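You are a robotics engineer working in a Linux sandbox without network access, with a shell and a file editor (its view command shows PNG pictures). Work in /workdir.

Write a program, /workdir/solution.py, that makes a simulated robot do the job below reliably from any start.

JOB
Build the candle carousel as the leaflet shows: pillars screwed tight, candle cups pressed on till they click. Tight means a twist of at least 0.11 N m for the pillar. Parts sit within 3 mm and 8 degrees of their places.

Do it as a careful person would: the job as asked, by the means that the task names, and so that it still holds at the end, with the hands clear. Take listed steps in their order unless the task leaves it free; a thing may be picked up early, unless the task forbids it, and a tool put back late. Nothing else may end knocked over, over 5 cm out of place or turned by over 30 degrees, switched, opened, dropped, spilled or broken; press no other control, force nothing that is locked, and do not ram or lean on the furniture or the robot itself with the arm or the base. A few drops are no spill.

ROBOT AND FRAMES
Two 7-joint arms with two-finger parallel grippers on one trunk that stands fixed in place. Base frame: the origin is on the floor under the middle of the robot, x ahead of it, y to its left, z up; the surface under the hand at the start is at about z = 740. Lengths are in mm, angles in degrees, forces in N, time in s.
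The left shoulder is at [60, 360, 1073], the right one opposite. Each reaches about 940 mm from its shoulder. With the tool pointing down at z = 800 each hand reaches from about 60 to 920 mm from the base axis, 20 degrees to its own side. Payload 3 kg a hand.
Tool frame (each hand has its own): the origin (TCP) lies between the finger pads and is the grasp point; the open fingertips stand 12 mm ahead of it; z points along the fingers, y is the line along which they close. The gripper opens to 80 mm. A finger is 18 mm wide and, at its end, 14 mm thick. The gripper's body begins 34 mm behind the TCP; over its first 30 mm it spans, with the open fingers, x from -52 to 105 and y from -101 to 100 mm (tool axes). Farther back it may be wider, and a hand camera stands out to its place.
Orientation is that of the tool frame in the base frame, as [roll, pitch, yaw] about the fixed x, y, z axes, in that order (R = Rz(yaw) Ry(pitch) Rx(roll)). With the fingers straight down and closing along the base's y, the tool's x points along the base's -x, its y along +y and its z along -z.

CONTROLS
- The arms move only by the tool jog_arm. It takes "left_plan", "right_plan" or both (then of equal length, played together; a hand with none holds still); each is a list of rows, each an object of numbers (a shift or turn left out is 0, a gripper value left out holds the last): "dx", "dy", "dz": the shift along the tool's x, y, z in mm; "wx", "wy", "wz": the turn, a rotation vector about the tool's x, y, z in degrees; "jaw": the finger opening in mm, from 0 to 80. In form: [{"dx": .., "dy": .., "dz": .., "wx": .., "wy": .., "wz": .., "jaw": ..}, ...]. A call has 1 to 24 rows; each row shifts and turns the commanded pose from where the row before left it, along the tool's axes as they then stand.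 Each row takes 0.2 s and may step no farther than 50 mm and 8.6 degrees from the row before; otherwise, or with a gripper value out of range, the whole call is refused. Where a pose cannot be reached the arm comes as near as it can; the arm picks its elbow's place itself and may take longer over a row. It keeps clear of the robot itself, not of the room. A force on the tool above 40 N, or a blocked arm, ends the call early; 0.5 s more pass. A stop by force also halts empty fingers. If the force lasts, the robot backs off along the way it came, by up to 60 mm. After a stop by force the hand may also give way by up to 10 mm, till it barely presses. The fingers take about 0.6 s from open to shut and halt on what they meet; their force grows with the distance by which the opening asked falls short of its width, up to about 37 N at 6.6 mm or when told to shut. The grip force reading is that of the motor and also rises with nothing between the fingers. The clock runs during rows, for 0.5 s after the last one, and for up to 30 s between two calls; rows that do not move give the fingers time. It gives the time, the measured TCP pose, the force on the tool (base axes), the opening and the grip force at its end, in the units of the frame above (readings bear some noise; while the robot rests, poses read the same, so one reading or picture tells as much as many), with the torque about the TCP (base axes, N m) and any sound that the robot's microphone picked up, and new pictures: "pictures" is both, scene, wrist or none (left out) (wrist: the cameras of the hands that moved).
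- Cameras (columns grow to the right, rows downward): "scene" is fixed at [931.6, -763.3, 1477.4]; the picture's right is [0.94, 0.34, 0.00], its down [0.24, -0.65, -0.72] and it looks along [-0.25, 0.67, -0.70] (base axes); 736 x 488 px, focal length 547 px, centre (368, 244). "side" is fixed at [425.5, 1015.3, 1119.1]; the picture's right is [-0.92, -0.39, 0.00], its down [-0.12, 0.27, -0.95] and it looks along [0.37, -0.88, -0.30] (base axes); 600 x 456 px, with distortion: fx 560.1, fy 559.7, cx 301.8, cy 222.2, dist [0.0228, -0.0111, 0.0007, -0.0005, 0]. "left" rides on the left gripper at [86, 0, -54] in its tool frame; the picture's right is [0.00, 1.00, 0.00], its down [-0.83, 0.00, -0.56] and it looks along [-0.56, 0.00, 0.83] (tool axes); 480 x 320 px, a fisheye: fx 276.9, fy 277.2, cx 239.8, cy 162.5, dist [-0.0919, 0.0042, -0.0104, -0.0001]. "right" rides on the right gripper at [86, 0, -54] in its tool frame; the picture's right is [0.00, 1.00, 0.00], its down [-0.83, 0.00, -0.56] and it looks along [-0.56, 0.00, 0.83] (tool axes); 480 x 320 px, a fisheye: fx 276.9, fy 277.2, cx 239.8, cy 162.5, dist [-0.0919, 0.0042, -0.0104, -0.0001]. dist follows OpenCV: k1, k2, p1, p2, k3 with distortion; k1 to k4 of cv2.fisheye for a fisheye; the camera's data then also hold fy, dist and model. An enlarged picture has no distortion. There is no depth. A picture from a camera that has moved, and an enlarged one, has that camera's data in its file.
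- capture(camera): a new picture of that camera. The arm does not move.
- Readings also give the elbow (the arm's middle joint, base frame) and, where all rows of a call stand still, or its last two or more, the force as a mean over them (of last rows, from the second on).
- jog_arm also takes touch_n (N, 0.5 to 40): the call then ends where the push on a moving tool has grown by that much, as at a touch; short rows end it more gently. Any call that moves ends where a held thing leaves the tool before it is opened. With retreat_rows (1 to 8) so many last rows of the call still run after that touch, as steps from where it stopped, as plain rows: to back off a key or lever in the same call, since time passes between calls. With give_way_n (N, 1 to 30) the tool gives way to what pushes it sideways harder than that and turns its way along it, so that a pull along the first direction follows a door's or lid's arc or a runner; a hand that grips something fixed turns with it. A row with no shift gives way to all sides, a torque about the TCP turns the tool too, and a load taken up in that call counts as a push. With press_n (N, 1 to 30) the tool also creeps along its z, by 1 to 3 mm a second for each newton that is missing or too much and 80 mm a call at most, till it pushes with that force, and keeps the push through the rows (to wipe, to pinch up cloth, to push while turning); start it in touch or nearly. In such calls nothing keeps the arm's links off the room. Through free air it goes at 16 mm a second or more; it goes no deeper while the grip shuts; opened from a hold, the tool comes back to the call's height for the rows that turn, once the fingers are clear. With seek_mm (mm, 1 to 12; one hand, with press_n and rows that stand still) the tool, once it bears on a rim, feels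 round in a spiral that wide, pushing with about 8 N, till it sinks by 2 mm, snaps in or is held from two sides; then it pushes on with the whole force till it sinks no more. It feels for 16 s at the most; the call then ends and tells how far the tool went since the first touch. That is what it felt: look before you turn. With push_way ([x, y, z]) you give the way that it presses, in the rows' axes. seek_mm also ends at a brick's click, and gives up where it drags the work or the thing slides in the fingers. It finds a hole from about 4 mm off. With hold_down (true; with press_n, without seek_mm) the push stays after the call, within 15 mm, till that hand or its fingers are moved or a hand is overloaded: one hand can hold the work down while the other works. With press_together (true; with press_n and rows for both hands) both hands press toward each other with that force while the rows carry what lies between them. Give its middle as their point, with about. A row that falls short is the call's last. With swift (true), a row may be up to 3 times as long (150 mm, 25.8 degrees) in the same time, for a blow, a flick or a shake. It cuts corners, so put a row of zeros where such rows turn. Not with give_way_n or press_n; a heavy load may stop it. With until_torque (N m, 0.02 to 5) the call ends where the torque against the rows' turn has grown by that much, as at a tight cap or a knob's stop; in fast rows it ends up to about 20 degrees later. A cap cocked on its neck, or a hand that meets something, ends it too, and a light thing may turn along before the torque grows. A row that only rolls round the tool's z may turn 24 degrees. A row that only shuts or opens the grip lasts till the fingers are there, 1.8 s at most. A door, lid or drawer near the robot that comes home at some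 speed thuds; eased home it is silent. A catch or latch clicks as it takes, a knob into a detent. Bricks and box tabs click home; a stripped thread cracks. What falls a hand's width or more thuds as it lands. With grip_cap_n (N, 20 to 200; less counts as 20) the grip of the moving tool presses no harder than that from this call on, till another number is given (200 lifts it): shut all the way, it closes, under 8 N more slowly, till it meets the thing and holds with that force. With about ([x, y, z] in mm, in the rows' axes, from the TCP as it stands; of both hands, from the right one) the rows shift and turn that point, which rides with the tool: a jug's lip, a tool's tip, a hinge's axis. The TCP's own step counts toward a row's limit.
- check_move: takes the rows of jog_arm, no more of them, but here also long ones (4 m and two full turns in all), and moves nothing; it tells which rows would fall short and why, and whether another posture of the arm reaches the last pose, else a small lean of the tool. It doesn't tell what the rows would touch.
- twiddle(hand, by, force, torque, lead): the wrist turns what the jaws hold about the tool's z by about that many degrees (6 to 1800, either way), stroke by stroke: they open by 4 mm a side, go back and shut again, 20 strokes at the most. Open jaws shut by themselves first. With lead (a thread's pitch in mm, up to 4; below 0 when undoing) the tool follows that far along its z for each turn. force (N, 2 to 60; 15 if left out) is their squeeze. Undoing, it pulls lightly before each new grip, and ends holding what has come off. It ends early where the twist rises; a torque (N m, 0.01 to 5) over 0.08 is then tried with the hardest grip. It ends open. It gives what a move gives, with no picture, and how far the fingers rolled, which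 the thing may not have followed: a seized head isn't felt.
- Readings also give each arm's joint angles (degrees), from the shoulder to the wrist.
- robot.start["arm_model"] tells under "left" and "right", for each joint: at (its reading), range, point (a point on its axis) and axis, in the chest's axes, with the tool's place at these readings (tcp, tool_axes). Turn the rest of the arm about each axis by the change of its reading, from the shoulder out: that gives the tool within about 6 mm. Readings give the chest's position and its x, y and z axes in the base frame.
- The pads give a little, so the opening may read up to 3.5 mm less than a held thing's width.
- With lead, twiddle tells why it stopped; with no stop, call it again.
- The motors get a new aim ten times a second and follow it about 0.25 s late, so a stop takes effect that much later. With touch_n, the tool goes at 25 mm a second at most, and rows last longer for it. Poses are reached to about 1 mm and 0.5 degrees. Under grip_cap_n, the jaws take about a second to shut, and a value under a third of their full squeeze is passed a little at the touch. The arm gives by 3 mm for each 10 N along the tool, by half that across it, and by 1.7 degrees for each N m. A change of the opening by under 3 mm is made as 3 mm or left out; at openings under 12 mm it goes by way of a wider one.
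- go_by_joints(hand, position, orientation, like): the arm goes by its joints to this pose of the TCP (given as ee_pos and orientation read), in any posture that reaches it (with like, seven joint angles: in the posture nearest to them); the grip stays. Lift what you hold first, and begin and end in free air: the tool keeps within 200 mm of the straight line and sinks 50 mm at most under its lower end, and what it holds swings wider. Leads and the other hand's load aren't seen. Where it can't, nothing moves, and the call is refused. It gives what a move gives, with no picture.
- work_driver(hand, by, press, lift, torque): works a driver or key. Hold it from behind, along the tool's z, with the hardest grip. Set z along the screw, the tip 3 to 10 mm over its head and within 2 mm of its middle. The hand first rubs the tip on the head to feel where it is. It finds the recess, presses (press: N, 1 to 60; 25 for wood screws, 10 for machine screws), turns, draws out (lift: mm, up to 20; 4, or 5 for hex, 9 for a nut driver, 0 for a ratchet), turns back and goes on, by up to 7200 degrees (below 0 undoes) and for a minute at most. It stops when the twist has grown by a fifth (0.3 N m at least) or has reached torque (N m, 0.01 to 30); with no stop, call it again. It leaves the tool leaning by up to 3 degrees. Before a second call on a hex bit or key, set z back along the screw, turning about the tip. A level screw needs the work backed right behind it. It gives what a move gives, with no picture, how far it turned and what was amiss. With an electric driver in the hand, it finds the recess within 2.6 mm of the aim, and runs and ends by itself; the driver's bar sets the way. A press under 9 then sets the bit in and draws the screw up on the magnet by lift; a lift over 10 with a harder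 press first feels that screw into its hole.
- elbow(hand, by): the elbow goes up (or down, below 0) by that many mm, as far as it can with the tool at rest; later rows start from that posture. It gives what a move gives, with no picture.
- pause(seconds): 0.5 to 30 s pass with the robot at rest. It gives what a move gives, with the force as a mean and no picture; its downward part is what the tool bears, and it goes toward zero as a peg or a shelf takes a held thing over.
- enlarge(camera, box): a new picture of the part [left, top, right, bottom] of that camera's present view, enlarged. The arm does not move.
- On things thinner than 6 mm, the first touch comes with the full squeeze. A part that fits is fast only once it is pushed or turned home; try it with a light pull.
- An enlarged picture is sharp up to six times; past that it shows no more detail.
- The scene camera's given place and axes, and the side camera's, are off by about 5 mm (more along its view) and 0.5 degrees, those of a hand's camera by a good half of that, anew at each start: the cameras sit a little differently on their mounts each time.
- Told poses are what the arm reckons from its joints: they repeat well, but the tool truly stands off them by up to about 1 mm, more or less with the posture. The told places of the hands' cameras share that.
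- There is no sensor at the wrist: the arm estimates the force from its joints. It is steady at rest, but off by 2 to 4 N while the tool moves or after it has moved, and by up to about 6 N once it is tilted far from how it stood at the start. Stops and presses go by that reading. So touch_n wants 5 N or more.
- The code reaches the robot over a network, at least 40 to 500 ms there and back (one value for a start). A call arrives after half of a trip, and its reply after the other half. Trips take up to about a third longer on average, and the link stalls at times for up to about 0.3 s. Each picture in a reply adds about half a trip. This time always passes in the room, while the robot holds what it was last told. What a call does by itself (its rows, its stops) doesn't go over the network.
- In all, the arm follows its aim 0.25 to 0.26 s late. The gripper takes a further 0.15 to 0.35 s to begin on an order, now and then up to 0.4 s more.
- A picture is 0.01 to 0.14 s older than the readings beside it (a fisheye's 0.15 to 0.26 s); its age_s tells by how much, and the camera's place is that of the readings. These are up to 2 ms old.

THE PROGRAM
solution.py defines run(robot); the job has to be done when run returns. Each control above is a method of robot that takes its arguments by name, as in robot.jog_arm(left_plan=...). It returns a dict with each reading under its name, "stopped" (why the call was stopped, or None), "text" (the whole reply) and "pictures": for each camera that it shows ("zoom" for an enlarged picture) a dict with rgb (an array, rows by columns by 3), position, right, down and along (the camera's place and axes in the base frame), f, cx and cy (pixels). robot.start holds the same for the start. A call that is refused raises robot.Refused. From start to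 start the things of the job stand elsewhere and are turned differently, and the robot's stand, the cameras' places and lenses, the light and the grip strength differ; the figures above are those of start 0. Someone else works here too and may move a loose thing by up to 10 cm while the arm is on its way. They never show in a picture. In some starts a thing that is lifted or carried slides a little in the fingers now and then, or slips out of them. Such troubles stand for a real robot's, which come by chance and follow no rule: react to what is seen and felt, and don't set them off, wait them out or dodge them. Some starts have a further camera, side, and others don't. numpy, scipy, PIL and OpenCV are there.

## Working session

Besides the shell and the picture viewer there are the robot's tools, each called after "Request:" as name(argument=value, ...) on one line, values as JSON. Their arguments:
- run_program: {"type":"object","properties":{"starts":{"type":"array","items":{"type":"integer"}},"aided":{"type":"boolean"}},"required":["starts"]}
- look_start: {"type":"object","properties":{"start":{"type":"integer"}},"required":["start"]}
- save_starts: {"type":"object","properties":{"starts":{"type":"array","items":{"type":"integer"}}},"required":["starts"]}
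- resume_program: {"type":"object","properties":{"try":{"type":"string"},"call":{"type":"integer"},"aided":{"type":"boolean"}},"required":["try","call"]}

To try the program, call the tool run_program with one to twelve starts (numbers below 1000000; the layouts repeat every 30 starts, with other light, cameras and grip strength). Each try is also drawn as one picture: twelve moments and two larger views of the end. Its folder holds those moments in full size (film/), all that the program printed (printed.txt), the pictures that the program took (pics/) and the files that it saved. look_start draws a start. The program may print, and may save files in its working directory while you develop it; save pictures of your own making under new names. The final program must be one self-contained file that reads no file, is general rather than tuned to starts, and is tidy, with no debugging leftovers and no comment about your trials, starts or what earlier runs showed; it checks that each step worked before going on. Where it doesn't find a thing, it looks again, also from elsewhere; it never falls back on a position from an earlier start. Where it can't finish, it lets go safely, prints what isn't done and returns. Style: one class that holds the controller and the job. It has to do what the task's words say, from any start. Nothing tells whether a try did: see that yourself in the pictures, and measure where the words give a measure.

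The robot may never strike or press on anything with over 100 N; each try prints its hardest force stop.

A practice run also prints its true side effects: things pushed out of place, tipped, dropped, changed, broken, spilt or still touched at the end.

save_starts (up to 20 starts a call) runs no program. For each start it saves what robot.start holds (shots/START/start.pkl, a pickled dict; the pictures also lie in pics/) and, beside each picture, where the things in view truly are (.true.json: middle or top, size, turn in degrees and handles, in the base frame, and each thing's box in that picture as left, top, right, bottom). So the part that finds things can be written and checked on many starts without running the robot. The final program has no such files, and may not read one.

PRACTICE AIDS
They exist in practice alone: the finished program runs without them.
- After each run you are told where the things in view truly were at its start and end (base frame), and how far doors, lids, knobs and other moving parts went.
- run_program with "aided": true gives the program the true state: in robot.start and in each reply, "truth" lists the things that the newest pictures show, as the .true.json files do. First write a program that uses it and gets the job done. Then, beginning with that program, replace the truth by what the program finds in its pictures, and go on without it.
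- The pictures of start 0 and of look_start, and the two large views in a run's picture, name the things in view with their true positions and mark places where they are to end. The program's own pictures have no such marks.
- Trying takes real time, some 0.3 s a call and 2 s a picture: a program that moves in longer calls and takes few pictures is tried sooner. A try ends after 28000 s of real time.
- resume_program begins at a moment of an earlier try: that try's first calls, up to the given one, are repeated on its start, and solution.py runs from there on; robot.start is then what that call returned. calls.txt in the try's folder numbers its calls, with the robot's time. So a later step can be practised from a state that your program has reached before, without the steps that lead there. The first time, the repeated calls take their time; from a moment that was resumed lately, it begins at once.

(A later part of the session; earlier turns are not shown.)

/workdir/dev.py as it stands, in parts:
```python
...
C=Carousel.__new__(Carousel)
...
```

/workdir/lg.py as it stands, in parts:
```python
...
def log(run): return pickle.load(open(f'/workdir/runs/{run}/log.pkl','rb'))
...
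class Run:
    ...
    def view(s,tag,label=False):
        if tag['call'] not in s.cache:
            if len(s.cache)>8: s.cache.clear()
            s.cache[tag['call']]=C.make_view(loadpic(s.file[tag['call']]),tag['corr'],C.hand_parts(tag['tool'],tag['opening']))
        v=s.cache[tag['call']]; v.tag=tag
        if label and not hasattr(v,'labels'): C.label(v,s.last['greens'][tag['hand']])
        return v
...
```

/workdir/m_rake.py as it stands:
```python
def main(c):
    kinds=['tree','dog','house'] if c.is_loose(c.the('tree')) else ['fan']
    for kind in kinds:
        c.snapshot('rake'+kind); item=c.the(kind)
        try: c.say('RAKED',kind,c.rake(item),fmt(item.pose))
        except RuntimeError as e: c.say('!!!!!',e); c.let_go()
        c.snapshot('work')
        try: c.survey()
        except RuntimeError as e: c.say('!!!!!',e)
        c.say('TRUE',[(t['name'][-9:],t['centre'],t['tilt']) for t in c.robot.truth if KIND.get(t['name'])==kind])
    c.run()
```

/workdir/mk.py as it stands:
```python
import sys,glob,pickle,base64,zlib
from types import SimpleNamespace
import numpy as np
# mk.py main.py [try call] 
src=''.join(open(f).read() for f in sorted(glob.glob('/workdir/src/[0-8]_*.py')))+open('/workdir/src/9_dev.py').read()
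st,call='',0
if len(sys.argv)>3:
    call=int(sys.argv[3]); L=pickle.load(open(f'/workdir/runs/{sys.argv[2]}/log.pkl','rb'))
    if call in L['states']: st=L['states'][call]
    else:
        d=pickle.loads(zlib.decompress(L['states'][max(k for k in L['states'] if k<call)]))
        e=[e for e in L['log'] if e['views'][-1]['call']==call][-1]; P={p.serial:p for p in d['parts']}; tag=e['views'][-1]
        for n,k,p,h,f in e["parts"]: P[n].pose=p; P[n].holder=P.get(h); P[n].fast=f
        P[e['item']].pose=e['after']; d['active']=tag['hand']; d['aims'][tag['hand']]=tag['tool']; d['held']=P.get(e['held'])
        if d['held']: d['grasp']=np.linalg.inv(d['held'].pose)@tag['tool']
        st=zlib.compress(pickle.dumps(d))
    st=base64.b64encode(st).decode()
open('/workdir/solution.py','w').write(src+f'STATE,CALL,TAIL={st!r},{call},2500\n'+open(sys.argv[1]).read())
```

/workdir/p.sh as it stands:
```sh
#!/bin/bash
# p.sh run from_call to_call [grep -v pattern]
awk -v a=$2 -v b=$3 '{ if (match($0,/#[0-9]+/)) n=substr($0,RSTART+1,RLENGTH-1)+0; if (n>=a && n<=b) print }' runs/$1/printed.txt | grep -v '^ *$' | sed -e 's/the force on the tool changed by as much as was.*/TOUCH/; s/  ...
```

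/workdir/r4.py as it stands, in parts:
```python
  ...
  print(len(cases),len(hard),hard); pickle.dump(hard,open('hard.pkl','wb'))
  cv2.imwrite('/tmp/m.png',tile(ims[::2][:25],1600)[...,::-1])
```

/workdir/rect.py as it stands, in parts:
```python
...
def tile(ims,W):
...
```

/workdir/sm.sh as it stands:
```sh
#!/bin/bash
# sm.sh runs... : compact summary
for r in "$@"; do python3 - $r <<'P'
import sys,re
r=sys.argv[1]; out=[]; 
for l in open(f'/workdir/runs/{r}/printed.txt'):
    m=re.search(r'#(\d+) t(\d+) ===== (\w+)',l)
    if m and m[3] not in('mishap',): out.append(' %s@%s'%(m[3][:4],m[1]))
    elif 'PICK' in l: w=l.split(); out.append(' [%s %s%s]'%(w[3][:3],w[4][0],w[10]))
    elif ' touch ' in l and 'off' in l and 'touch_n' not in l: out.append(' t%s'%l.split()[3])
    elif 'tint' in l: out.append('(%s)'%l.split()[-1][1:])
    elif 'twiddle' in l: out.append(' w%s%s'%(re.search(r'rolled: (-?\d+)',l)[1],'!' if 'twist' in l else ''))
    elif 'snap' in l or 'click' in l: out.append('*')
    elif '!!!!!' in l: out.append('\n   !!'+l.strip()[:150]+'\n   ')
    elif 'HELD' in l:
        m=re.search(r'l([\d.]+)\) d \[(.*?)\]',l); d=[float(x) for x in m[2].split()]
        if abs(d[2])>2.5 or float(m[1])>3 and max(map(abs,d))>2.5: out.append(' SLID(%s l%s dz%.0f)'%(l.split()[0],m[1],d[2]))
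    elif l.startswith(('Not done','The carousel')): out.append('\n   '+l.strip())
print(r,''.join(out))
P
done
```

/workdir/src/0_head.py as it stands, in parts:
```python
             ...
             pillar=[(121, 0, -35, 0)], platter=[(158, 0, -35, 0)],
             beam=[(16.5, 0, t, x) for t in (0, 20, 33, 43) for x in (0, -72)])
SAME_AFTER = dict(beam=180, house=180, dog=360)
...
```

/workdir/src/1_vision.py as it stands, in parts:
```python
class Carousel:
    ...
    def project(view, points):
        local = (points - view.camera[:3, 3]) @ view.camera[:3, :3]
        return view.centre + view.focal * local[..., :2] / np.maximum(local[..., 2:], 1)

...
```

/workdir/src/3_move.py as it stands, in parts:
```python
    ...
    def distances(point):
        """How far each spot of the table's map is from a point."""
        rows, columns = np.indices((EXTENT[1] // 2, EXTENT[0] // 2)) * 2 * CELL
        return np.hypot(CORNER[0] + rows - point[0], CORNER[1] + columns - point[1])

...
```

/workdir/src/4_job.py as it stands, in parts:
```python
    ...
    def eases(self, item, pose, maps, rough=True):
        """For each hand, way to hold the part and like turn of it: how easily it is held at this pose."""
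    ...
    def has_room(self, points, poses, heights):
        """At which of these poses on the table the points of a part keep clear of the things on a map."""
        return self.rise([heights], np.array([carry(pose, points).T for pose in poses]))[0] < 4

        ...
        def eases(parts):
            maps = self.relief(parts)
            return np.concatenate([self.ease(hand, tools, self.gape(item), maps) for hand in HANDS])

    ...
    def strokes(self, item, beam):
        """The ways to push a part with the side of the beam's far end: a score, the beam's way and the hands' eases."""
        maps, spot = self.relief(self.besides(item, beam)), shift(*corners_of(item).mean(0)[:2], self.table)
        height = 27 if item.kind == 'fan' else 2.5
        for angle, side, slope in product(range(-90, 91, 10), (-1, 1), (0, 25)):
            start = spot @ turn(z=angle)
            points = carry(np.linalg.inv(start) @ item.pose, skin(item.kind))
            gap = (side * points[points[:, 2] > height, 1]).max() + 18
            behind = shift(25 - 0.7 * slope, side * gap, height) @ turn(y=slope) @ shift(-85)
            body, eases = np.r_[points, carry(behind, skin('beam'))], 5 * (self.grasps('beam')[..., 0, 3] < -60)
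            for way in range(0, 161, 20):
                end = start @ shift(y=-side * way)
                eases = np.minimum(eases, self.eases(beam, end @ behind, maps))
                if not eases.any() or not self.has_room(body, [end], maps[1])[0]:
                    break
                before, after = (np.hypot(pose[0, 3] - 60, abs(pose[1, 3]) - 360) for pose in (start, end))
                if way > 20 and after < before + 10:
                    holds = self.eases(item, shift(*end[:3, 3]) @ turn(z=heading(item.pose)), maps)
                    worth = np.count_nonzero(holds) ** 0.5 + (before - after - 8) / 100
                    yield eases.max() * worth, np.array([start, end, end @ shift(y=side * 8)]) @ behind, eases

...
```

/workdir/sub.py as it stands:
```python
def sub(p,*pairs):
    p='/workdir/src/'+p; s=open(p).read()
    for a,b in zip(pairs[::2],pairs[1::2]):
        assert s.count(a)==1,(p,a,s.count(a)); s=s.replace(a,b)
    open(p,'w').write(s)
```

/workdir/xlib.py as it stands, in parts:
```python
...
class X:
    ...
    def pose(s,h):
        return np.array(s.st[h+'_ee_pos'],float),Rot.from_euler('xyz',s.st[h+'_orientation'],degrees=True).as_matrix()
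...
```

Request:
resume_program(try="027_start186", call=133, aided=true)

```text
start 186: the program ran to its end; ended at 1225 s after 206 calls; force stops 1, the hardest at 40 N; side effects: carousel kennel on the floor; picture: runs/032_start186/film.png
truly, at the start (base frame, mm): carousel base middle [776.0, -111.0, 761.0], turned 86.0 degrees; carousel platter middle [622.0, 143.0, 825.0], turned -13.0 degrees; dog figure middle [890.0, -276.0, 763.0], turned -140.0 degrees; doghouse figure middle [651.0, -541.0, 762.0], turned -76.0 degrees; fir tree figure middle [906.0, -495.0, 766.0], turned -20.0 degrees; crossbeam middle [633.0, 329.0, 746.0], turned 97.0 degrees; fan wheel middle [888.0, 304.0, 765.0], turned -127.0 degrees; red candle middle [783.0, -272.0, 786.0], turned -88.0 degrees; red candle middle [785.0, -314.0, 786.0], turned -88.0 degrees; red candle middle [786.0, -356.0, 786.0], turned -88.0 degrees; red candle middle [788.0, -398.0, 786.0], turned -88.0 degrees; pillar middle [790.0, -446.0, 819.0], turned 2.0 degrees; pillar middle [791.0, -496.0, 819.0], turned 2.0 degrees; candle cup middle [665.0, -472.0, 754.0], turned -103.0 degrees; candle cup middle [658.0, -299.0, 754.0], turned 113.0 degrees; candle cup middle [675.0, -417.0, 754.0], turned -134.0 degrees
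truly, at the end (base frame, mm): carousel base middle [660.0, -59.0, 761.0], turned -2.0 degrees; carousel platter middle [660.0, -58.0, 849.0], turned -32.0 degrees; dog figure middle [890.0, -276.0, 763.0], turned -140.0 degrees; doghouse figure middle [510.0, -571.0, 12.0], turned 147.0 degrees; fir tree figure middle [877.0, -512.0, 766.0], turned -15.0 degrees; crossbeam middle [621.0, -615.0, 746.0], turned -150.0 degrees; fan wheel middle [888.0, 304.0, 765.0], turned -127.0 degrees; red candle middle [784.0, -272.0, 786.0], turned -88.0 degrees; red candle middle [785.0, -314.0, 786.0], turned -88.0 degrees; red candle middle [786.0, -356.0, 786.0], turned -88.0 degrees; red candle middle [788.0, -398.0, 786.0], turned -88.0 degrees; pillar middle [730.0, -62.0, 832.0], turned 3.0 degrees; pillar middle [590.0, -56.0, 832.0], turned 27.0 degrees; candle cup middle [665.0, -472.0, 754.0], turned -103.0 degrees; candle cup middle [658.0, -299.0, 754.0], turned 113.0 degrees; candle cup middle [675.0, -417.0, 754.0], turned -134.0 degrees
```

```bash
cd /workdir; ./sm.sh 032_start186 | cut -c1-260; W=190 ./p.sh 032_start186 133 260 'fit ' | head -90
```

```text
032_start186  rake@133 [bea r43] t-0.6 work@154 rake@175 [bea r20]
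   !!#180 t515 !!!!! the right hand was stopped on its way: stopped in row 10 (right hand): the force on the tool passed its limit at 40 N (the readings ar
    work@182 rake@192 [bea r0] t-0.9 work@214 work@230
   !!#242 t762 !!!!! the fallen house cannot be taken up
    work@242
   !!#254 t814 !!!!! the fallen house cannot be taken up
    work@254
   !!#272 t909 !!!!! the fallen house cannot be taken up
    work@274
   !!#292 t1013 !!!!! the house is not to be seen
    work@294
   !!#306 t1088 !!!!!  1687, in work
    work@308
   !!#326 t1170 !!!!! the fallen house cannot be taken up
    work@328
   !!#339 t1225 !!!!! the fallen house cannot be taken up
    end@339
#133 t330 ===== raketree cpu 2
#133 t330 PICK beam right score 5.4 az 97 tilt 43 (632.9 329.0 740.0 | 97.1 l0.0)
#138 t361 glide calls 1 err [ 1.6 -0.5 0.5] [38.3, 80.1, 9.1, 43.2, 43.3, 40.9, 91.5]
#140 t364 glide calls 1 err [ 1.9 -0.6 -0.2] [37.9, 74.7, 9.1, 49.0, 43.7, 40.5, 91.4]
#141 t364 HELD beam (635.1 328.9 769.9 | 97.3 l0.0) d [1.2 0.8 0.3] err 0.1 -1.1 -1.1 yaw 0.3
#141 t364 opening 21.4 38.2 joints [37.9, 74.7, 9.1, 49.0, 43.7, 40.5, 91.4]
#143 t376 glide calls 2 err [-0.6 -1.5 0.6] [1.5, 58.6, 0.9, 60.3, -20.6, 54.4, -106.8]
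#144 t376 HELD beam (894.7 -423.9 819.2 | -60.0 l24.9) d [ 0. -1.3 0. ] err -1.0 -1.1 -0.4 yaw 0.0
#146 t383 HELD beam (867.7 -437.4 779.3 | -60.0 l24.9) d [-0.4 0.1 -0.2] err -1.1 -0.6 -0.3 yaw -0.0
#150 t398 HELD beam (634.4 -660.9 765.8 | 75.0 l0.1) d [-0.9 -1.4 0.1] err -0.6 -0.9 -0.2 yaw 0.0
#152 t405 touch -0.6 off [-1.6 -0.9] [ 0.4 -0.5] az 75
#152 t405 release beam (636.4 -660.5 740.0 | 75.0 l0.0)
#154 t408 glide calls 1 err [-1.1 0.2 1.3] [-31.7, 56.9, -16.9, 74.9, 51.4, 82.0, 38.3]
#154 t408 RAKED tree True (869.4 -516.2 740.0 | -0.1 l0.0)
#154 t408 ===== work cpu 30
#165 t439 FOUND beam (637.5 -657.4 740.0 | 75.2 l0.0) seen 0.65 err 1.5 1.6 0.0 yaw 0.2
#165 t439 FOUND tree (874.9 -514.7 740.0 | -0.1 l0.0) seen 0.71 err -2.1 -2.7 -0.0
#169 t466 glide calls 2 err [-1.6 -0. 0.9] [10.3, 52.7, -26.2, 76.7, 22.7, 46.3, 10.8]
#170 t466 FOUND tree (877.4 -512.8 740.0 | 0.3 l0.0) seen 0.76 err 0.4 -0.8 -0.0
#174 t476 FOUND tree (876.8 -512.2 740.0 | -0.1 l0.0) seen 0.81 err -0.2 -0.2 -0.0
#175 t476 TRUE [('ee figure', [877.0, -512.0, 766.0], 0)]
#175 t476 ===== rakedog cpu 55
#175 t476 PICK beam right score 8.5 az 75 tilt 20 (637.5 -657.4 740.0 | 75.2 l0.0)
#178 t510 glide calls 2 err [-0.1 -0.4 -1.5] [-15.5, 49.5, -27.7, 88.4, 45.8, 63.2, 41.1]
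 #180 right {'touch_n': 9} [617.6, -729.3, 754.8] F [0.6, 0.4, -0.2] Mz 0.16 w 31.5 row 10: the force on the tool passed its limit at 40 N (the readings are from after th
#180 t515 glide calls 1 err [-0. 0.5 -1.7] [-17.3, 55.4, -25.4, 86.0, 47.8, 59.6, 39.8]
#180 t515 !!!!! the right hand was stopped on its way: stopped in row 10: the force on the tool passed its limit at 40 N (the readings are from after the stop); the commanded pose is now the
#182 t517 ===== work cpu 76
#192 t549 FOUND beam (637.0 -658.9 740.0 | 75.1 l0.0) seen 0.76 err 1.0 0.1 0.0 yaw 0.1
#192 t549 TRUE [('og figure', [890.0, -276.0, 763.0], 0)]
#192 t549 ===== rakehouse cpu 85
#192 t549 PICK beam right score 13.6 az 75 tilt 0 (637.0 -658.9 740.0 | 75.1 l0.0)
#202 t605 HELD beam (636.1 -660.1 769.5 | 74.8 l0.0) d [-0.5 -0.1 -0.4] err 0.1 -1.1 -0.5 yaw -0.2
#202 t605 opening 21.6 38.0 joints [6.2, 58.3, -47.0, 94.5, 52.2, 51.8, 43.3]
#204 t612 HELD beam (671.5 -605.7 784.6 | 80.0 l0.2) d [0.2 0.2 0.2] err 0.5 -0.7 -0.4 yaw 0.0
 #206 right {'touch_n': 9} [509.2, -650.1, 758.8] F [-0.6, 0.6, -1.2] Mz -0.01 w 21.6 ['heard: thud']
#207 t624 HELD beam (521.7 -579.3 742.8 | 80.0 l0.2) d [-0.4 0.2 -0.1] err -0.3 -1.3 -0.2 yaw 0.0
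#210 t634 HELD beam (618.9 -614.8 764.5 | -150.5 l0.4) d [-0.7 -0.5 -0.6] err -0.1 0.1 -1.5 yaw -0.5
#212 t640 touch -0.9 off [-2.1 0.2] [0.3 0.1] az -150
#212 t640 release beam (621.3 -614.9 740.0 | -150.0 l0.0)
#214 t643 glide calls 1 err [-0.9 1.1 0.7] [4.1, 45.2, -25.8, 99.3, 27.6, 42.0, -66.0]
#214 t643 RAKED house True (492.8 -513.7 740.0 | 104.1 l0.0)
#214 t643 ===== work cpu 182
#215 t648 glide calls 1 err [-0.2 -0.2 1.5] [33.7, 1.2, -31.0, 112.7, 0.8, 66.4, 2.3]
#218 t656 glide calls 2 err [-1.6 -0.3 0.1] [-40.1, 1.0, 43.5, 113.3, -0.7, 65.9, 3.5]
#225 t675 FOUND beam (623.2 -614.2 740.0 | -150.0 l0.0) seen 0.77 err 2.2 0.8 -0.0 yaw 0.0
#225 t675 FOUND house (994.2 15.3 751.2 | 135.7 l87.0) seen 0.66 
#226 t710 glide calls 1 err [-0.3 0.5 1.4] [3.1, -23.3, -25.7, 138.9, -11.4, 62.9, -105.5]
#229 t717 FOUND house (1111.1 49.3 751.2 | 170.4 l87.0) seen 0.71 
#230 t717 TRUE [('se figure', [510.0, -571.0, 12.0], 86)]
#230 t717 ===== work cpu 228
#235 t744 glide calls 2 err [0. 0.3 1.5] [11.9, 3.0, 0.2, 110.2, 0.1, 66.6, 12.1]
#238 t753 glide calls 2 err [-1.4 -0.2 0.7] [-7.9, 11.5, 17.5, 119.6, -28.4, 17.4, -147.0]
#241 t762 glide calls 2 err [0. 0.2 1.5] [0.8, 11.2, 8.9, 119.4, -23.1, 17.3, -150.6]
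#242 t762 !!!!! the fallen house cannot be taken up
#242 t762 ===== mishap cpu 245
Looking again, because the fallen house cannot be taken up.
#242 t762 ===== work cpu 245
#250 t805 glide calls 2 err [-1.6 -0.2 0.6] [-18.1, 9.7, 13.2, 122.9, 4.1, 13.7, -189.4]
#254 t814 !!!!! the fallen house cannot be taken up
#254 t814 ===== mishap cpu 261
Looking again, because the fallen house cannot be taken up.
#254 t814 ===== work cpu 261
#256 t836 glide calls 2 err [-1.8 0.2 0. ] [-2.4, 0.7, 5.5, 113.4, -0.1, 65.8, 2.8]
```

View /workdir/runs/032_start186/film.png

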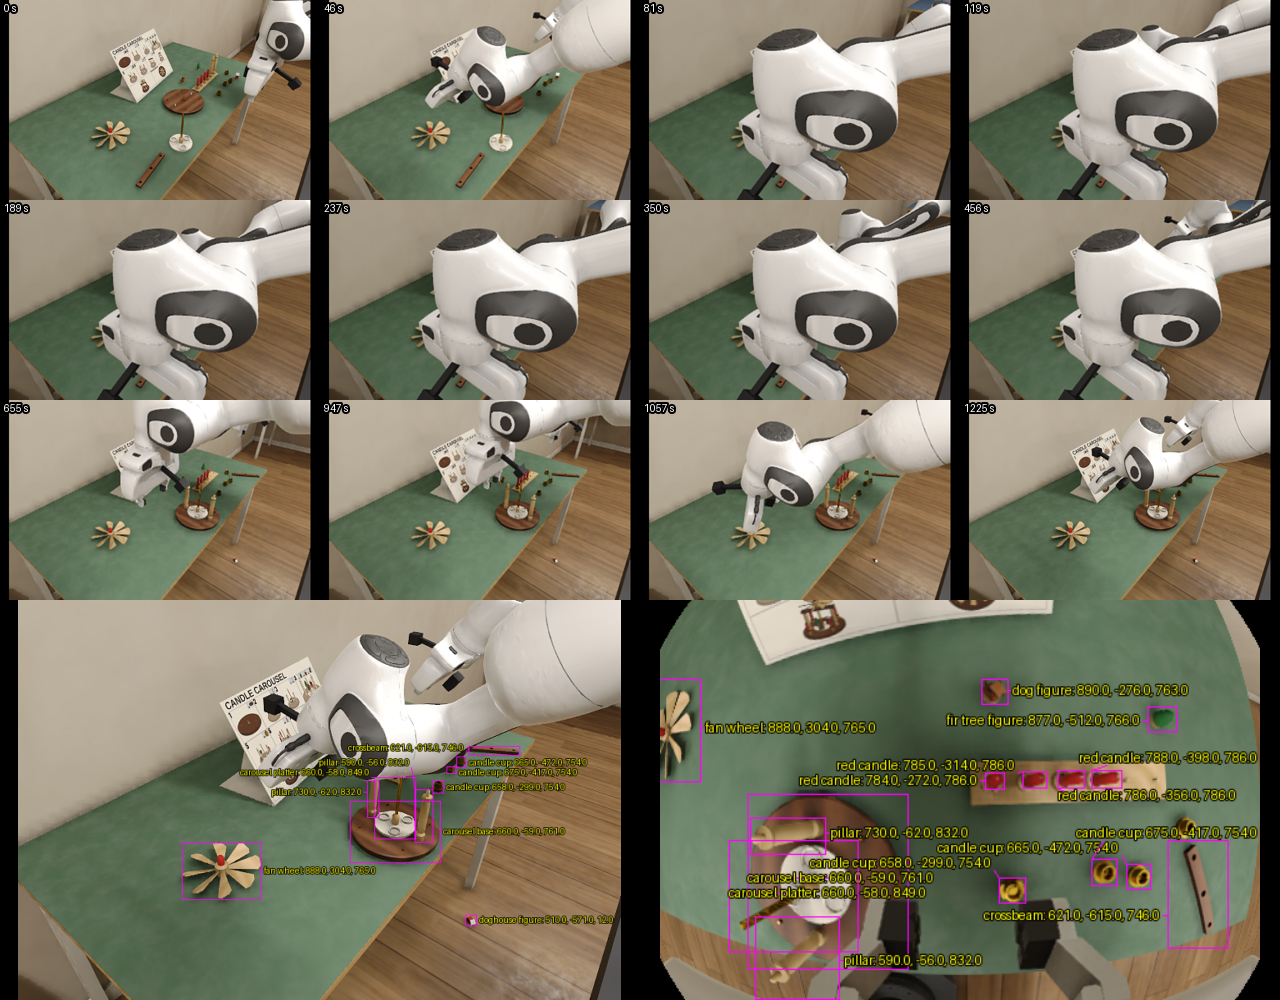

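```bash
cd /workdir; grep -A22 '#306 t1088 !!!!!' runs/032_start186/printed.txt | cut -c1-170
```

```text
#306 t1088 !!!!!  1687, in work
    try: return super().work()
                ~~~~~~~~~~~~^^
  File "solution.py", line 1565, in work
    self.survey()
    ~~~~~~~~~~~^^
  File "solution.py", line 878, in survey
    self.inspect(item)
    ~~~~~~~~~~~~^^^^^^
  File "solution.py", line 927, in inspect
    self.measure(item, wide + close, (3, 3, 8, 8, 8, 6))
    ~~~~~~~~~~~~^^^^^^^^^^^^^^^^^^^^^^^^^^^^^^^^^^^^^^^^
  File "solution.py", line 807, in measure
    support, pose = self.locate(item, *details, **options)
                    ~~~~~~~~~~~^^^^^^^^^^^^^^^^^^^^^^^^^^^
  File "solution.py", line 1638, in locate
    s.say('  fit',item.kind,'held' if item is s.held else '','Z' if views[0].tag['zoom'] else 'W','F' if focus else '','q%.2f'%q,fmt(T),'d',np.round((T-before)[:3,3],1),s
                                                                    ~~~~~^^^
IndexError: list index out of range

#306 t1088 ===== mishap cpu 392
Looking again, because list index out of range.
#308 t1090 ===== work cpu 392
```

```bash
cd /workdir; python3 - <<'P'
from sub import sub
sub('4_job.py',"""                if not eases.any() or not self.has_room(body, [end], maps[1])[0]:
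                    break
                before, after = (np.hypot(pose[0, 3] - 60, abs(pose[1, 3]) - 360) for pose in (start, end))
                if way > 20 and after < before + 10:
""","""                if not eases.any() or not self.has_room(body, [end], maps[1])[0]:
                    break
                before, after = (np.hypot(pose[0, 3] - 60, abs(pose[1, 3]) - 360) for pose in (start, end))
                if way > 20 and after < before + 10 and self.inland.flat[self.distances(end[:3, 3]).argmin()] > 70:
""")
sub('0_head.py',"beam=[(16.5, 0, t, x)","beam=[(18, 0, t, x)")
P
python3 mk.py m_rake.py 027_start186 133
```

```text
(no output)
```

Request:
resume_program(try="027_start186", call=133, aided=true)

```text
start 186: the program ran to its end; ended at 2011 s after 489 calls; force stops 0; side effects: none; picture: runs/033_start186/film.png
truly, at the start (base frame, mm): carousel base middle [776.0, -111.0, 761.0], turned 86.0 degrees; carousel platter middle [622.0, 143.0, 825.0], turned -13.0 degrees; dog figure middle [890.0, -276.0, 763.0], turned -140.0 degrees; doghouse figure middle [651.0, -541.0, 762.0], turned -76.0 degrees; fir tree figure middle [906.0, -495.0, 766.0], turned -20.0 degrees; crossbeam middle [633.0, 329.0, 746.0], turned 97.0 degrees; fan wheel middle [888.0, 304.0, 765.0], turned -127.0 degrees; red candle middle [783.0, -272.0, 786.0], turned -88.0 degrees; red candle middle [785.0, -314.0, 786.0], turned -88.0 degrees; red candle middle [786.0, -356.0, 786.0], turned -88.0 degrees; red candle middle [788.0, -398.0, 786.0], turned -88.0 degrees; pillar middle [790.0, -446.0, 819.0], turned 2.0 degrees; pillar middle [791.0, -496.0, 819.0], turned 2.0 degrees; candle cup middle [665.0, -472.0, 754.0], turned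 -103.0 degrees; candle cup middle [658.0, -299.0, 754.0], turned 113.0 degrees; candle cup middle [675.0, -417.0, 754.0], turned -134.0 degrees
truly, at the end (base frame, mm): carousel base middle [660.0, -59.0, 761.0], turned -2.0 degrees; carousel platter middle [660.0, -59.0, 849.0], turned 176.0 degrees; dog figure middle [659.0, -25.0, 793.0], turned 177.0 degrees; doghouse figure middle [629.0, -75.0, 792.0], turned 176.0 degrees; fir tree figure middle [688.0, -78.0, 796.0], turned 98.0 degrees; crossbeam middle [613.0, -718.0, 746.0], turned -165.0 degrees; fan wheel middle [888.0, 304.0, 765.0], turned -127.0 degrees; red candle middle [784.0, -272.0, 786.0], turned -88.0 degrees; red candle middle [625.0, -565.0, 778.0], turned -120.0 degrees; red candle middle [786.0, -356.0, 786.0], turned -88.0 degrees; red candle middle [788.0, -398.0, 786.0], turned -88.0 degrees; pillar middle [730.0, -62.0, 832.0], turned 3.0 degrees; pillar middle [590.0, -56.0, 832.0], turned 27.0 degrees; candle cup middle [665.0, -472.0, 754.0], turned -103.0 degrees; candle cup middle [613.0, -313.0, 755.0], turned -156.0 degrees; candle cup middle [675.0, -417.0, 754.0], turned -134.0 degrees
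```

```bash
cd /workdir; ./sm.sh 033_start186 | cut -c1-900; grep -E 'RAKED|TRUE|thud' runs/033_start186/printed.txt | cut -c1-170; python3 mk.py m_rake.py 027_start208 565
```

```text
033_start186  rake@133 [bea r43] SLID(#144 l28.8 dz-4) t0.0 work@154 rake@176 [bea r20] SLID(#189 l29.6 dz-5) SLID(#195 l4.9 dz-6) t-0.4 work@199 rake@220 [bea r0] t-0.9 work@242 work@263 tree@275 [pla l-0] [tre r-30](0.68) t3.7(0.25) hous@313 [pla r-0] [hou r-0] t-0.2 [hou r-36](0.75) t-0.4(0.25) dog@370 [pla l-0] [can r0] t-1.2 [dog r20] t-1.8 [dog l-30](0.96) t1.1(0.40) cup@449 [cup r-10]
   !!#461 t1392 !!!!! the right hand was stopped on its way: stopped in row 4 (right hand): the held thing left the tool; the commanded pose is now the mea
    work@464 [cup r25]
   !!#487 t1485 !!!!! the cup is not where it was
    work@489 [cup r-0]
   !!#514 t1584 !!!!! the cup is not where it was
    work@516 [cup r-0]
   !!#540 t1681 !!!!! the cup is not where it was
    work@542 [cup r-0]
   !!#568 t1788 !!!!! the cup is not where it was
    work@570 [cup r0]
   !!#595 t1898 !!!!! the cup is not where it was
    work@597 [cup r0]
   !!#622 t2011 !!!!! the cup is not where it was
    end@622
#154 t411 RAKED tree True (869.4 -516.2 740.0 | -0.1 l0.0)
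#176 t480 TRUE [('ee figure', [877.0, -513.0, 766.0], 0)]
#199 t574 RAKED dog True (852.9 -321.4 740.0 | -143.5 l0.0)
#220 t672 TRUE [('og figure', [859.0, -317.0, 763.0], 0)]
#242 t784 RAKED house True (610.5 -610.6 740.0 | 103.6 l0.0)
#263 t877 TRUE [('se figure', [622.0, -601.0, 762.0], 0)]
```

Request:
resume_program(try="027_start208", call=565, aided=true)

```text
start 208: the program ran to its end; ended at 1668 s after 141 calls; force stops 0; side effects: none; picture: runs/034_start208/film.png
truly, at the start (base frame, mm): carousel base middle [783.0, -10.0, 761.0], turned -101.0 degrees; carousel platter middle [654.0, 190.0, 825.0], turned -95.0 degrees; dog figure middle [850.0, -423.0, 763.0], turned 46.0 degrees; doghouse figure middle [591.0, -202.0, 762.0], turned 12.0 degrees; fir tree figure middle [628.0, -446.0, 766.0], turned 177.0 degrees; crossbeam middle [642.0, 390.0, 746.0], turned -120.0 degrees; fan wheel middle [907.0, 385.0, 765.0], turned -134.0 degrees; red candle middle [765.0, -179.0, 786.0], turned -86.0 degrees; red candle middle [768.0, -221.0, 786.0], turned -86.0 degrees; red candle middle [771.0, -263.0, 786.0], turned -86.0 degrees; red candle middle [774.0, -305.0, 786.0], turned -86.0 degrees; pillar middle [777.0, -353.0, 819.0], turned 4.0 degrees; pillar middle [781.0, -403.0, 819.0], turned 4.0 degrees; candle cup middle [609.0, -65.0, 754.0], turned 70.0 degrees; candle cup middle [859.0, -353.0, 754.0], turned -103.0 degrees; candle cup middle [684.0, -199.0, 754.0], turned 51.0 degrees
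truly, at the end (base frame, mm): carousel base middle [660.0, -32.0, 761.0], turned -179.0 degrees; carousel platter middle [659.0, -32.0, 849.0], turned -119.0 degrees; dog figure middle [662.0, -65.0, 793.0], turned -1.0 degrees; doghouse figure middle [689.0, -14.0, 792.0], turned 180.0 degrees; fir tree figure middle [629.0, -15.0, 796.0], turned 87.0 degrees; crossbeam middle [660.0, -33.0, 891.0], turned -179.0 degrees; fan wheel middle [659.0, -32.0, 943.0], turned -150.0 degrees; red candle middle [721.0, 31.0, 810.0], turned -73.0 degrees; red candle middle [597.0, 30.0, 810.0], turned 152.0 degrees; red candle middle [723.0, -93.0, 810.0], turned -29.0 degrees; red candle middle [598.0, -95.0, 810.0], turned -73.0 degrees; pillar middle [730.0, -31.0, 832.0], turned 8.0 degrees; pillar middle [590.0, -33.0, 832.0], turned 31.0 degrees; candle cup middle [597.0, 29.0, 774.0], turned -170.0 degrees; candle cup middle [599.0, -95.0, 774.0], turned -62.0 degrees; candle cup middle [721.0, 31.0, 774.0], turned -79.0 degrees
```

```bash
cd /workdir; ./sm.sh 034_start208 | cut -c1-900; grep -E 'RAKED|TRUE|thud|PICK|release' runs/034_start208/printed.txt | cut -c1-170
```

```text
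034_start208  rake@565 [bea l-0] work@586 work@598 beam@610 [bea l-0] SLID(#620 l10.8 dz14)
   !!#624 t1457 !!!!! the way the beam sits in the fingers leaves the hand no room
    work@629 beam@642 [bea r-1] SLID(#652 l0.7 dz-3) t-0.5 fan@668 [fan l0] t-0.9 work@693
   The carousel is built. end@706
#565 t1260 PICK beam left score 12.3 az -179 tilt -0 (661.1 -31.7 885.0 | -179.0 l0.0)
#586 t1346 RAKED fan True (700.3 346.0 740.0 | 2.3 l0.0)
#598 t1378 TRUE [('fan wheel', [712.0, 349.0, 766.0], 4)]
#610 t1421 PICK beam left score 15.6 az 109 tilt -0 (712.9 417.7 742.2 | -71.1 l0.2)
#642 t1506 PICK beam right score 18.4 az -180 tilt -1 (659.9 -34.1 887.4 | 0.2 l0.7)
#668 t1565 PICK fan left score 19.4 az 130 tilt 0 (711.7 346.7 740.0 | 9.7 l0.0)
```

```bash
cd /workdir; W=175 ./p.sh 033_start186 449 545 'fit \(leaflet\|rack\|fan\|base\|beam\|candle\)\|glide' | grep -v 'err -\?[0-2]\.[0-9] -\?[0-2]\.[0-9] -\?0\.0 *$' | head -90; ls runs/033_start186 | grep -E 'ov_0(48|51|54).*cup'
```

```text
#449 t1362 ===== cup cpu 412
#449 t1362 PICK cup right score 16.9 az -75 tilt -10 (657.6 -299.3 740.0 | -0.1 l0.0)
#460 t1390 fit cup held Z q0.41 (657.0 -298.8 769.5 | -0.1 l0.1) d [-0.2 1. -0.3] err -1.0 0.2 -0.5
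#460 t1390 fit cup held Z q0.49 (657.3 -300.2 769.9 | -0.1 l1.8) d [ 0.3 -1.4 0.4] err -0.8 -0.7 -0.1
#460 t1390 fit cup held Z q0.41 (656.9 -298.3 769.3 | -0.1 l1.0) d [-0.4 1.9 -0.6] err -1.0 0.5 -0.7
#460 t1390 HELD cup (657.0 -298.8 769.5 | -0.1 l0.1) d [-0.2 1. -0.3] err -1.0 0.2 -0.5
#460 t1390 opening 21.1 38.1 joints [5.9, 34.4, -1.5, 113.2, 18.3, 35.4, -115.3]
 #461 right {} [679.0, -270.0, 817.6] F [1.1, 0.5, -1.0] Mz 0.22 w 0.0 row 4: the held thing left the tool; the commanded pose is now the measured one ['stopped in row 4 (righ
#461 t1392 !!!!! the right hand was stopped on its way: stopped in row 4: the held thing left the tool; the commanded pose is now the measured one
#461 t1392 ===== mishap cpu 416
Looking again, because the right hand was stopped on its way: stopped in row 4: the held thing left the tool; the commanded pose is now the measured one.
#464 t1396 ===== work cpu 417
#475 t1429 fit cup W q0.01 (657.6 -299.3 740.0 | -0.1 l0.0) d [0. 0. 0.] 
#475 t1429 fit cup W q0.29 (617.1 -310.6 740.0 | -0.1 l0.0) d [-0.9 -1.6 0. ] err 4.1 2.4 -1.0
#475 t1429 fit cup W q0.23 (619.7 -291.8 757.5 | 91.1 l105.0) d [13.4 24. 0. ] err 6.9 7.7 -1.1
#475 t1429 fit cup W q0.37 (615.7 -312.3 768.0 | 180.0 l180.0) d [-2.3 -0.3 0. ] err 2.7 0.7 -1.0
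#475 t1429 FOUND cup (615.7 -312.3 768.0 | 180.0 l180.0) seen 0.74 err 2.7 0.7 -1.0
#475 t1429 fit cup W q0.38 (725.6 -556.2 740.0 | 0.2 l0.0) d [-1. -1.3 0. ] 
#479 t1449 fit cup W q0.23 (613.6 -316.4 768.0 | 179.9 l180.0) d [-2.1 -4. 0. ] err 0.6 -3.4 -1.0
#479 t1449 fit cup W q0.16 (614.8 -312.7 740.0 | 0.3 l0.0) d [-3.2 -3.7 0. ] err 1.8 0.3 -1.0
#479 t1449 fit cup W q0.28 (611.8 -320.5 757.5 | -116.0 l105.0) d [ 3.4 -1.9 0. ] err 4.8 4.7 -1.1
#479 t1449 fit cup W q0.23 (613.7 -316.3 768.0 | 179.9 l180.0) d [-4.3 -4.3 0. ] err 0.7 -3.3 -1.0
#479 t1449 FOUND cup (611.8 -320.5 757.5 | -116.0 l105.0) seen 0.73 err 4.8 4.7 -1.1
#482 t1459 fit cup W q0.19 (612.4 -320.5 757.5 | -112.7 l105.0) d [ 0.6 -0. 0. ] err 4.6 5.0 -1.1
#482 t1459 fit cup W q0.16 (611.5 -313.2 740.0 | 0.1 l0.0) d [-0.5 -1.2 0. ] err -1.5 -0.2 -1.0
#482 t1459 fit cup W q0.19 (612.0 -320.7 757.5 | -115.0 l105.0) d [-13.1 -5.2 0. ] err 4.7 4.6 -1.1
#482 t1459 fit cup W q0.16 (614.1 -316.0 768.0 | 179.8 l180.0) d [-0.9 -4. 0. ] err 1.1 -3.0 -1.0
#482 t1459 FOUND cup (612.4 -320.5 757.5 | -112.7 l105.0) seen 0.65 err 4.6 5.0 -1.1
#483 t1459 fit cup W q0.14 (613.5 -318.9 757.1 | -118.5 l113.6) d [ 1. 1.6 -0.4] err 4.4 6.3 -3.6
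#483 t1459 PICK cup right score 0.0 az 72 tilt 25 (613.5 -318.9 760.8 | -118.5 l113.6)
#487 t1485 fit cup W q0.05 (613.5 -318.9 760.8 | -118.5 l113.6) d [0. 0. 0.] err 4.4 6.3 0.2
#487 t1485 !!!!! the cup is not where it was
#487 t1485 ===== mishap cpu 450
Looking again, because the cup is not where it was.
#489 t1489 ===== work cpu 450
#501 t1522 fit cup W q0.28 (607.2 -316.2 760.8 | -164.0 l113.6) d [-6.2 2.7 0. ] err 5.7 2.6 0.2
#501 t1522 fit cup W q0.24 (612.2 -314.3 740.0 | 0.0 l0.0) d [-2.8 -2.3 0. ] err -0.8 -1.3 -1.0
#501 t1522 fit cup W q0.21 (627.3 -302.4 757.5 | 33.7 l105.0) d [2.2 6.1 0. ] err 3.0 3.1 -1.1
#501 t1522 fit cup W q0.23 (615.2 -312.1 768.0 | 179.8 l180.0) d [ 0.2 -0.1 0. ] err 2.2 0.9 -1.0
#501 t1522 FOUND cup (615.2 -312.1 768.0 | 179.8 l180.0) seen 0.86 err 2.2 0.9 -1.0
#501 t1522 fit cup W q0.33 (726.2 -554.8 740.0 | 0.2 l0.0) d [0.6 1.4 0. ] 
#506 t1546 fit cup W q0.23 (613.2 -316.3 768.0 | 180.0 l180.0) d [-1.9 -4.3 0. ] err 0.2 -3.3 -1.0
#506 t1546 fit cup W q0.19 (612.4 -313.3 740.0 | -0.1 l0.0) d [-5.6 -4.3 0. ] err -0.6 -0.3 -1.0
#506 t1546 fit cup W q0.26 (612.7 -321.4 757.5 | -106.5 l105.0) d [-1.8 0.7 0. ] err 3.5 4.6 -1.1
#506 t1546 fit cup W q0.23 (613.3 -316.1 768.0 | 180.0 l180.0) d [-4.7 -4.1 0. ] err 0.3 -3.1 -1.0
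#506 t1546 FOUND cup (612.7 -321.4 757.5 | -106.5 l105.0) seen 0.73 err 3.5 4.6 -1.1
#509 t1555 fit cup W q0.20 (609.8 -319.0 757.5 | -91.5 l105.0) d [-2.9 2.4 0. ] err -2.8 7.6 -1.1
#509 t1555 fit cup W q0.16 (611.3 -313.1 740.0 | 0.2 l0.0) d [-0.7 -1.1 0. ] err -1.7 -0.1 -1.0
#509 t1555 fit cup W q0.20 (610.0 -319.8 757.5 | -89.4 l105.0) d [-15.1 -4.3 0. ] err -3.2 6.7 -1.1
#509 t1555 fit cup W q0.16 (613.6 -316.3 768.0 | -179.8 l180.0) d [-1.4 -4.3 0. ] err 0.6 -3.3 -1.0
#509 t1555 FOUND cup (609.8 -319.0 757.5 | -91.5 l105.0) seen 0.60 err -2.8 7.6 -1.1
#510 t1555 fit cup W q0.12 (611.0 -320.4 759.4 | -90.2 l110.5) d [ 1.2 -1.4 1.9] err -3.6 5.6 -0.5
#510 t1555 PICK cup right score 0.0 az 97 tilt -0 (611.0 -320.4 759.6 | -90.2 l110.5)
#514 t1584 fit cup W q0.07 (604.1 -316.9 759.6 | -100.0 l110.5) d [-6.9 3.5 0. ] err -8.3 9.2 -0.3
#514 t1584 !!!!! the cup is not where it was
#514 t1584 ===== mishap cpu 488
Looking again, because the cup is not where it was.
#516 t1588 ===== work cpu 488
#527 t1620 fit cup W q0.19 (615.5 -314.0 759.6 | -68.4 l110.5) d [11.4 3. 0. ] err -3.9 10.5 -0.3
#527 t1620 fit cup W q0.22 (620.0 -311.7 740.0 | -0.2 l0.0) d [5. 0.3 0. ] err 7.0 1.3 -1.0
#527 t1620 fit cup W q0.26 (617.2 -333.2 757.5 | -75.5 l105.0) d [14.8 -8.6 0. ] err 0.9 -7.1 -1.1
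#527 t1620 fit cup W q0.24 (617.8 -311.4 768.0 | -180.0 l180.0) d [2.8 0.6 0. ] err 4.8 1.6 -1.0
#527 t1620 FOUND cup (617.8 -311.4 768.0 | -180.0 l180.0) seen 0.83 err 4.8 1.6 -1.0
#527 t1620 fit cup W q0.28 (726.5 -554.7 740.0 | 0.3 l0.0) d [0.3 0.2 0. ] 
#532 t1644 fit cup W q0.21 (613.8 -316.6 768.0 | 179.9 l180.0) d [-4. -5.2 0. ] err 0.8 -3.6 -1.0
#532 t1644 fit cup W q0.18 (612.2 -313.6 740.0 | 0.3 l0.0) d [-5.8 -4.6 0. ] err -0.8 -0.6 -1.0
#532 t1644 fit cup W q0.30 (613.1 -321.7 757.5 | -106.0 l105.0) d [-1.4 0.4 0. ] err 3.9 4.3 -1.1
#532 t1644 fit cup W q0.21 (613.9 -316.7 768.0 | 180.0 l180.0) d [-4.1 -4.7 0. ] err 0.9 -3.7 -1.0
#532 t1644 FOUND cup (613.1 -321.7 757.5 | -106.0 l105.0) seen 0.72 err 3.9 4.3 -1.1
#535 t1652 fit cup W q0.21 (610.1 -318.9 757.5 | -91.8 l105.0) d [-3.1 2.8 0. ] err -2.5 7.6 -1.1
#535 t1652 fit cup W q0.16 (611.7 -314.3 740.0 | 0.2 l0.0) d [-0.3 -2.3 0. ] err -1.3 -1.3 -1.0
#535 t1652 fit cup W q0.20 (610.2 -320.1 757.5 | -89.2 l105.0) d [-14.8 -4.6 0. ] err -3.0 6.4 -1.1
#535 t1652 fit cup W q0.16 (613.9 -316.4 768.0 | -179.8 l180.0) d [-1.1 -4.4 0. ] err 0.9 -3.4 -1.0
#535 t1652 FOUND cup (610.1 -318.9 757.5 | -91.8 l105.0) seen 0.61 err -2.5 7.6 -1.1
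#536 t1652 fit cup W q0.11 (610.5 -319.6 759.2 | -92.5 l115.1) d [ 0.4 -0.7 1.8] err -3.1 6.0 -1.7
#536 t1652 PICK cup right score 0.0 az 93 tilt -0 (610.5 -319.6 761.4 | -92.5 l115.1)
#540 t1681 fit cup W q0.05 (610.5 -319.6 761.4 | -92.5 l115.1) d [0. 0. 0.] err -3.1 6.0 0.5
#540 t1681 !!!!! the cup is not where it was
#540 t1681 ===== mishap cpu 525
Looking again, because the cup is not where it was.
#542 t1685 ===== work cpu 525
ov_0482_cup.jpg
ov_0483_cup.jpg
ov_0487_cup.jpg
ov_0510_cup.jpg
ov_0514_cup.jpg
ov_0540_cup.jpg
```

```bash
cd /workdir; cat > r6.py <<'P'
from lg import *
L=log('033_start186')['log']
for e in L:
    if e['views'][-1]['call'] in (487,): print([t for t in e['truth'] if 'cup' in t['name']]); break
R=Run('033_start186'); ims=[]
for call in (479,480,482,483,487):
    e=[e for e in R.L if any(v['call']==call for v in e['views'])][0]; tag=[v for v in e['views'] if v['call']==call][0]
    v=R.view(tag); uv=C.project(v,np.array([613,-313,755.])); r=int(45*v.focal/np.linalg.norm(v.camera[:3,3]-(613,-313,755)))
    im=cv2.getRectSubPix(np.uint8(255*(v.rgb/255)**.7),(2*r,2*r),tuple(map(float,uv))); im=cv2.resize(im,(380,380),interpolation=cv2.INTER_CUBIC); cv2.putText(im,str(call),(3,14),0,.5,(255,255,0)); ims.append(im)
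cv2.imwrite('/tmp/m.png',tile(ims,1200)[...,::-1])
P
python3 r6.py
```

```text
[{'name': 'candle cup', 'centre': [665.0, -472.0, 754.0], 'size': [30.0, 30.0, 28.0], 'yaw': -103.0, 'tilt': 0, 'foot_top_z': [740.0, 768.0]}, {'name': 'candle cup', 'centre': [613.0, -313.0, 755.0], 'size': [30.0, 30.0, 28.0], 'yaw': -156.0, 'tilt': 68, 'foot_top_z': [736.0, 775.0]}, {'name': 'candle cup', 'centre': [675.0, -417.0, 754.0], 'size': [30.0, 30.0, 28.0], 'yaw': -134.0, 'tilt': 0, 'foot_top_z': [740.0, 768.0]}]
```

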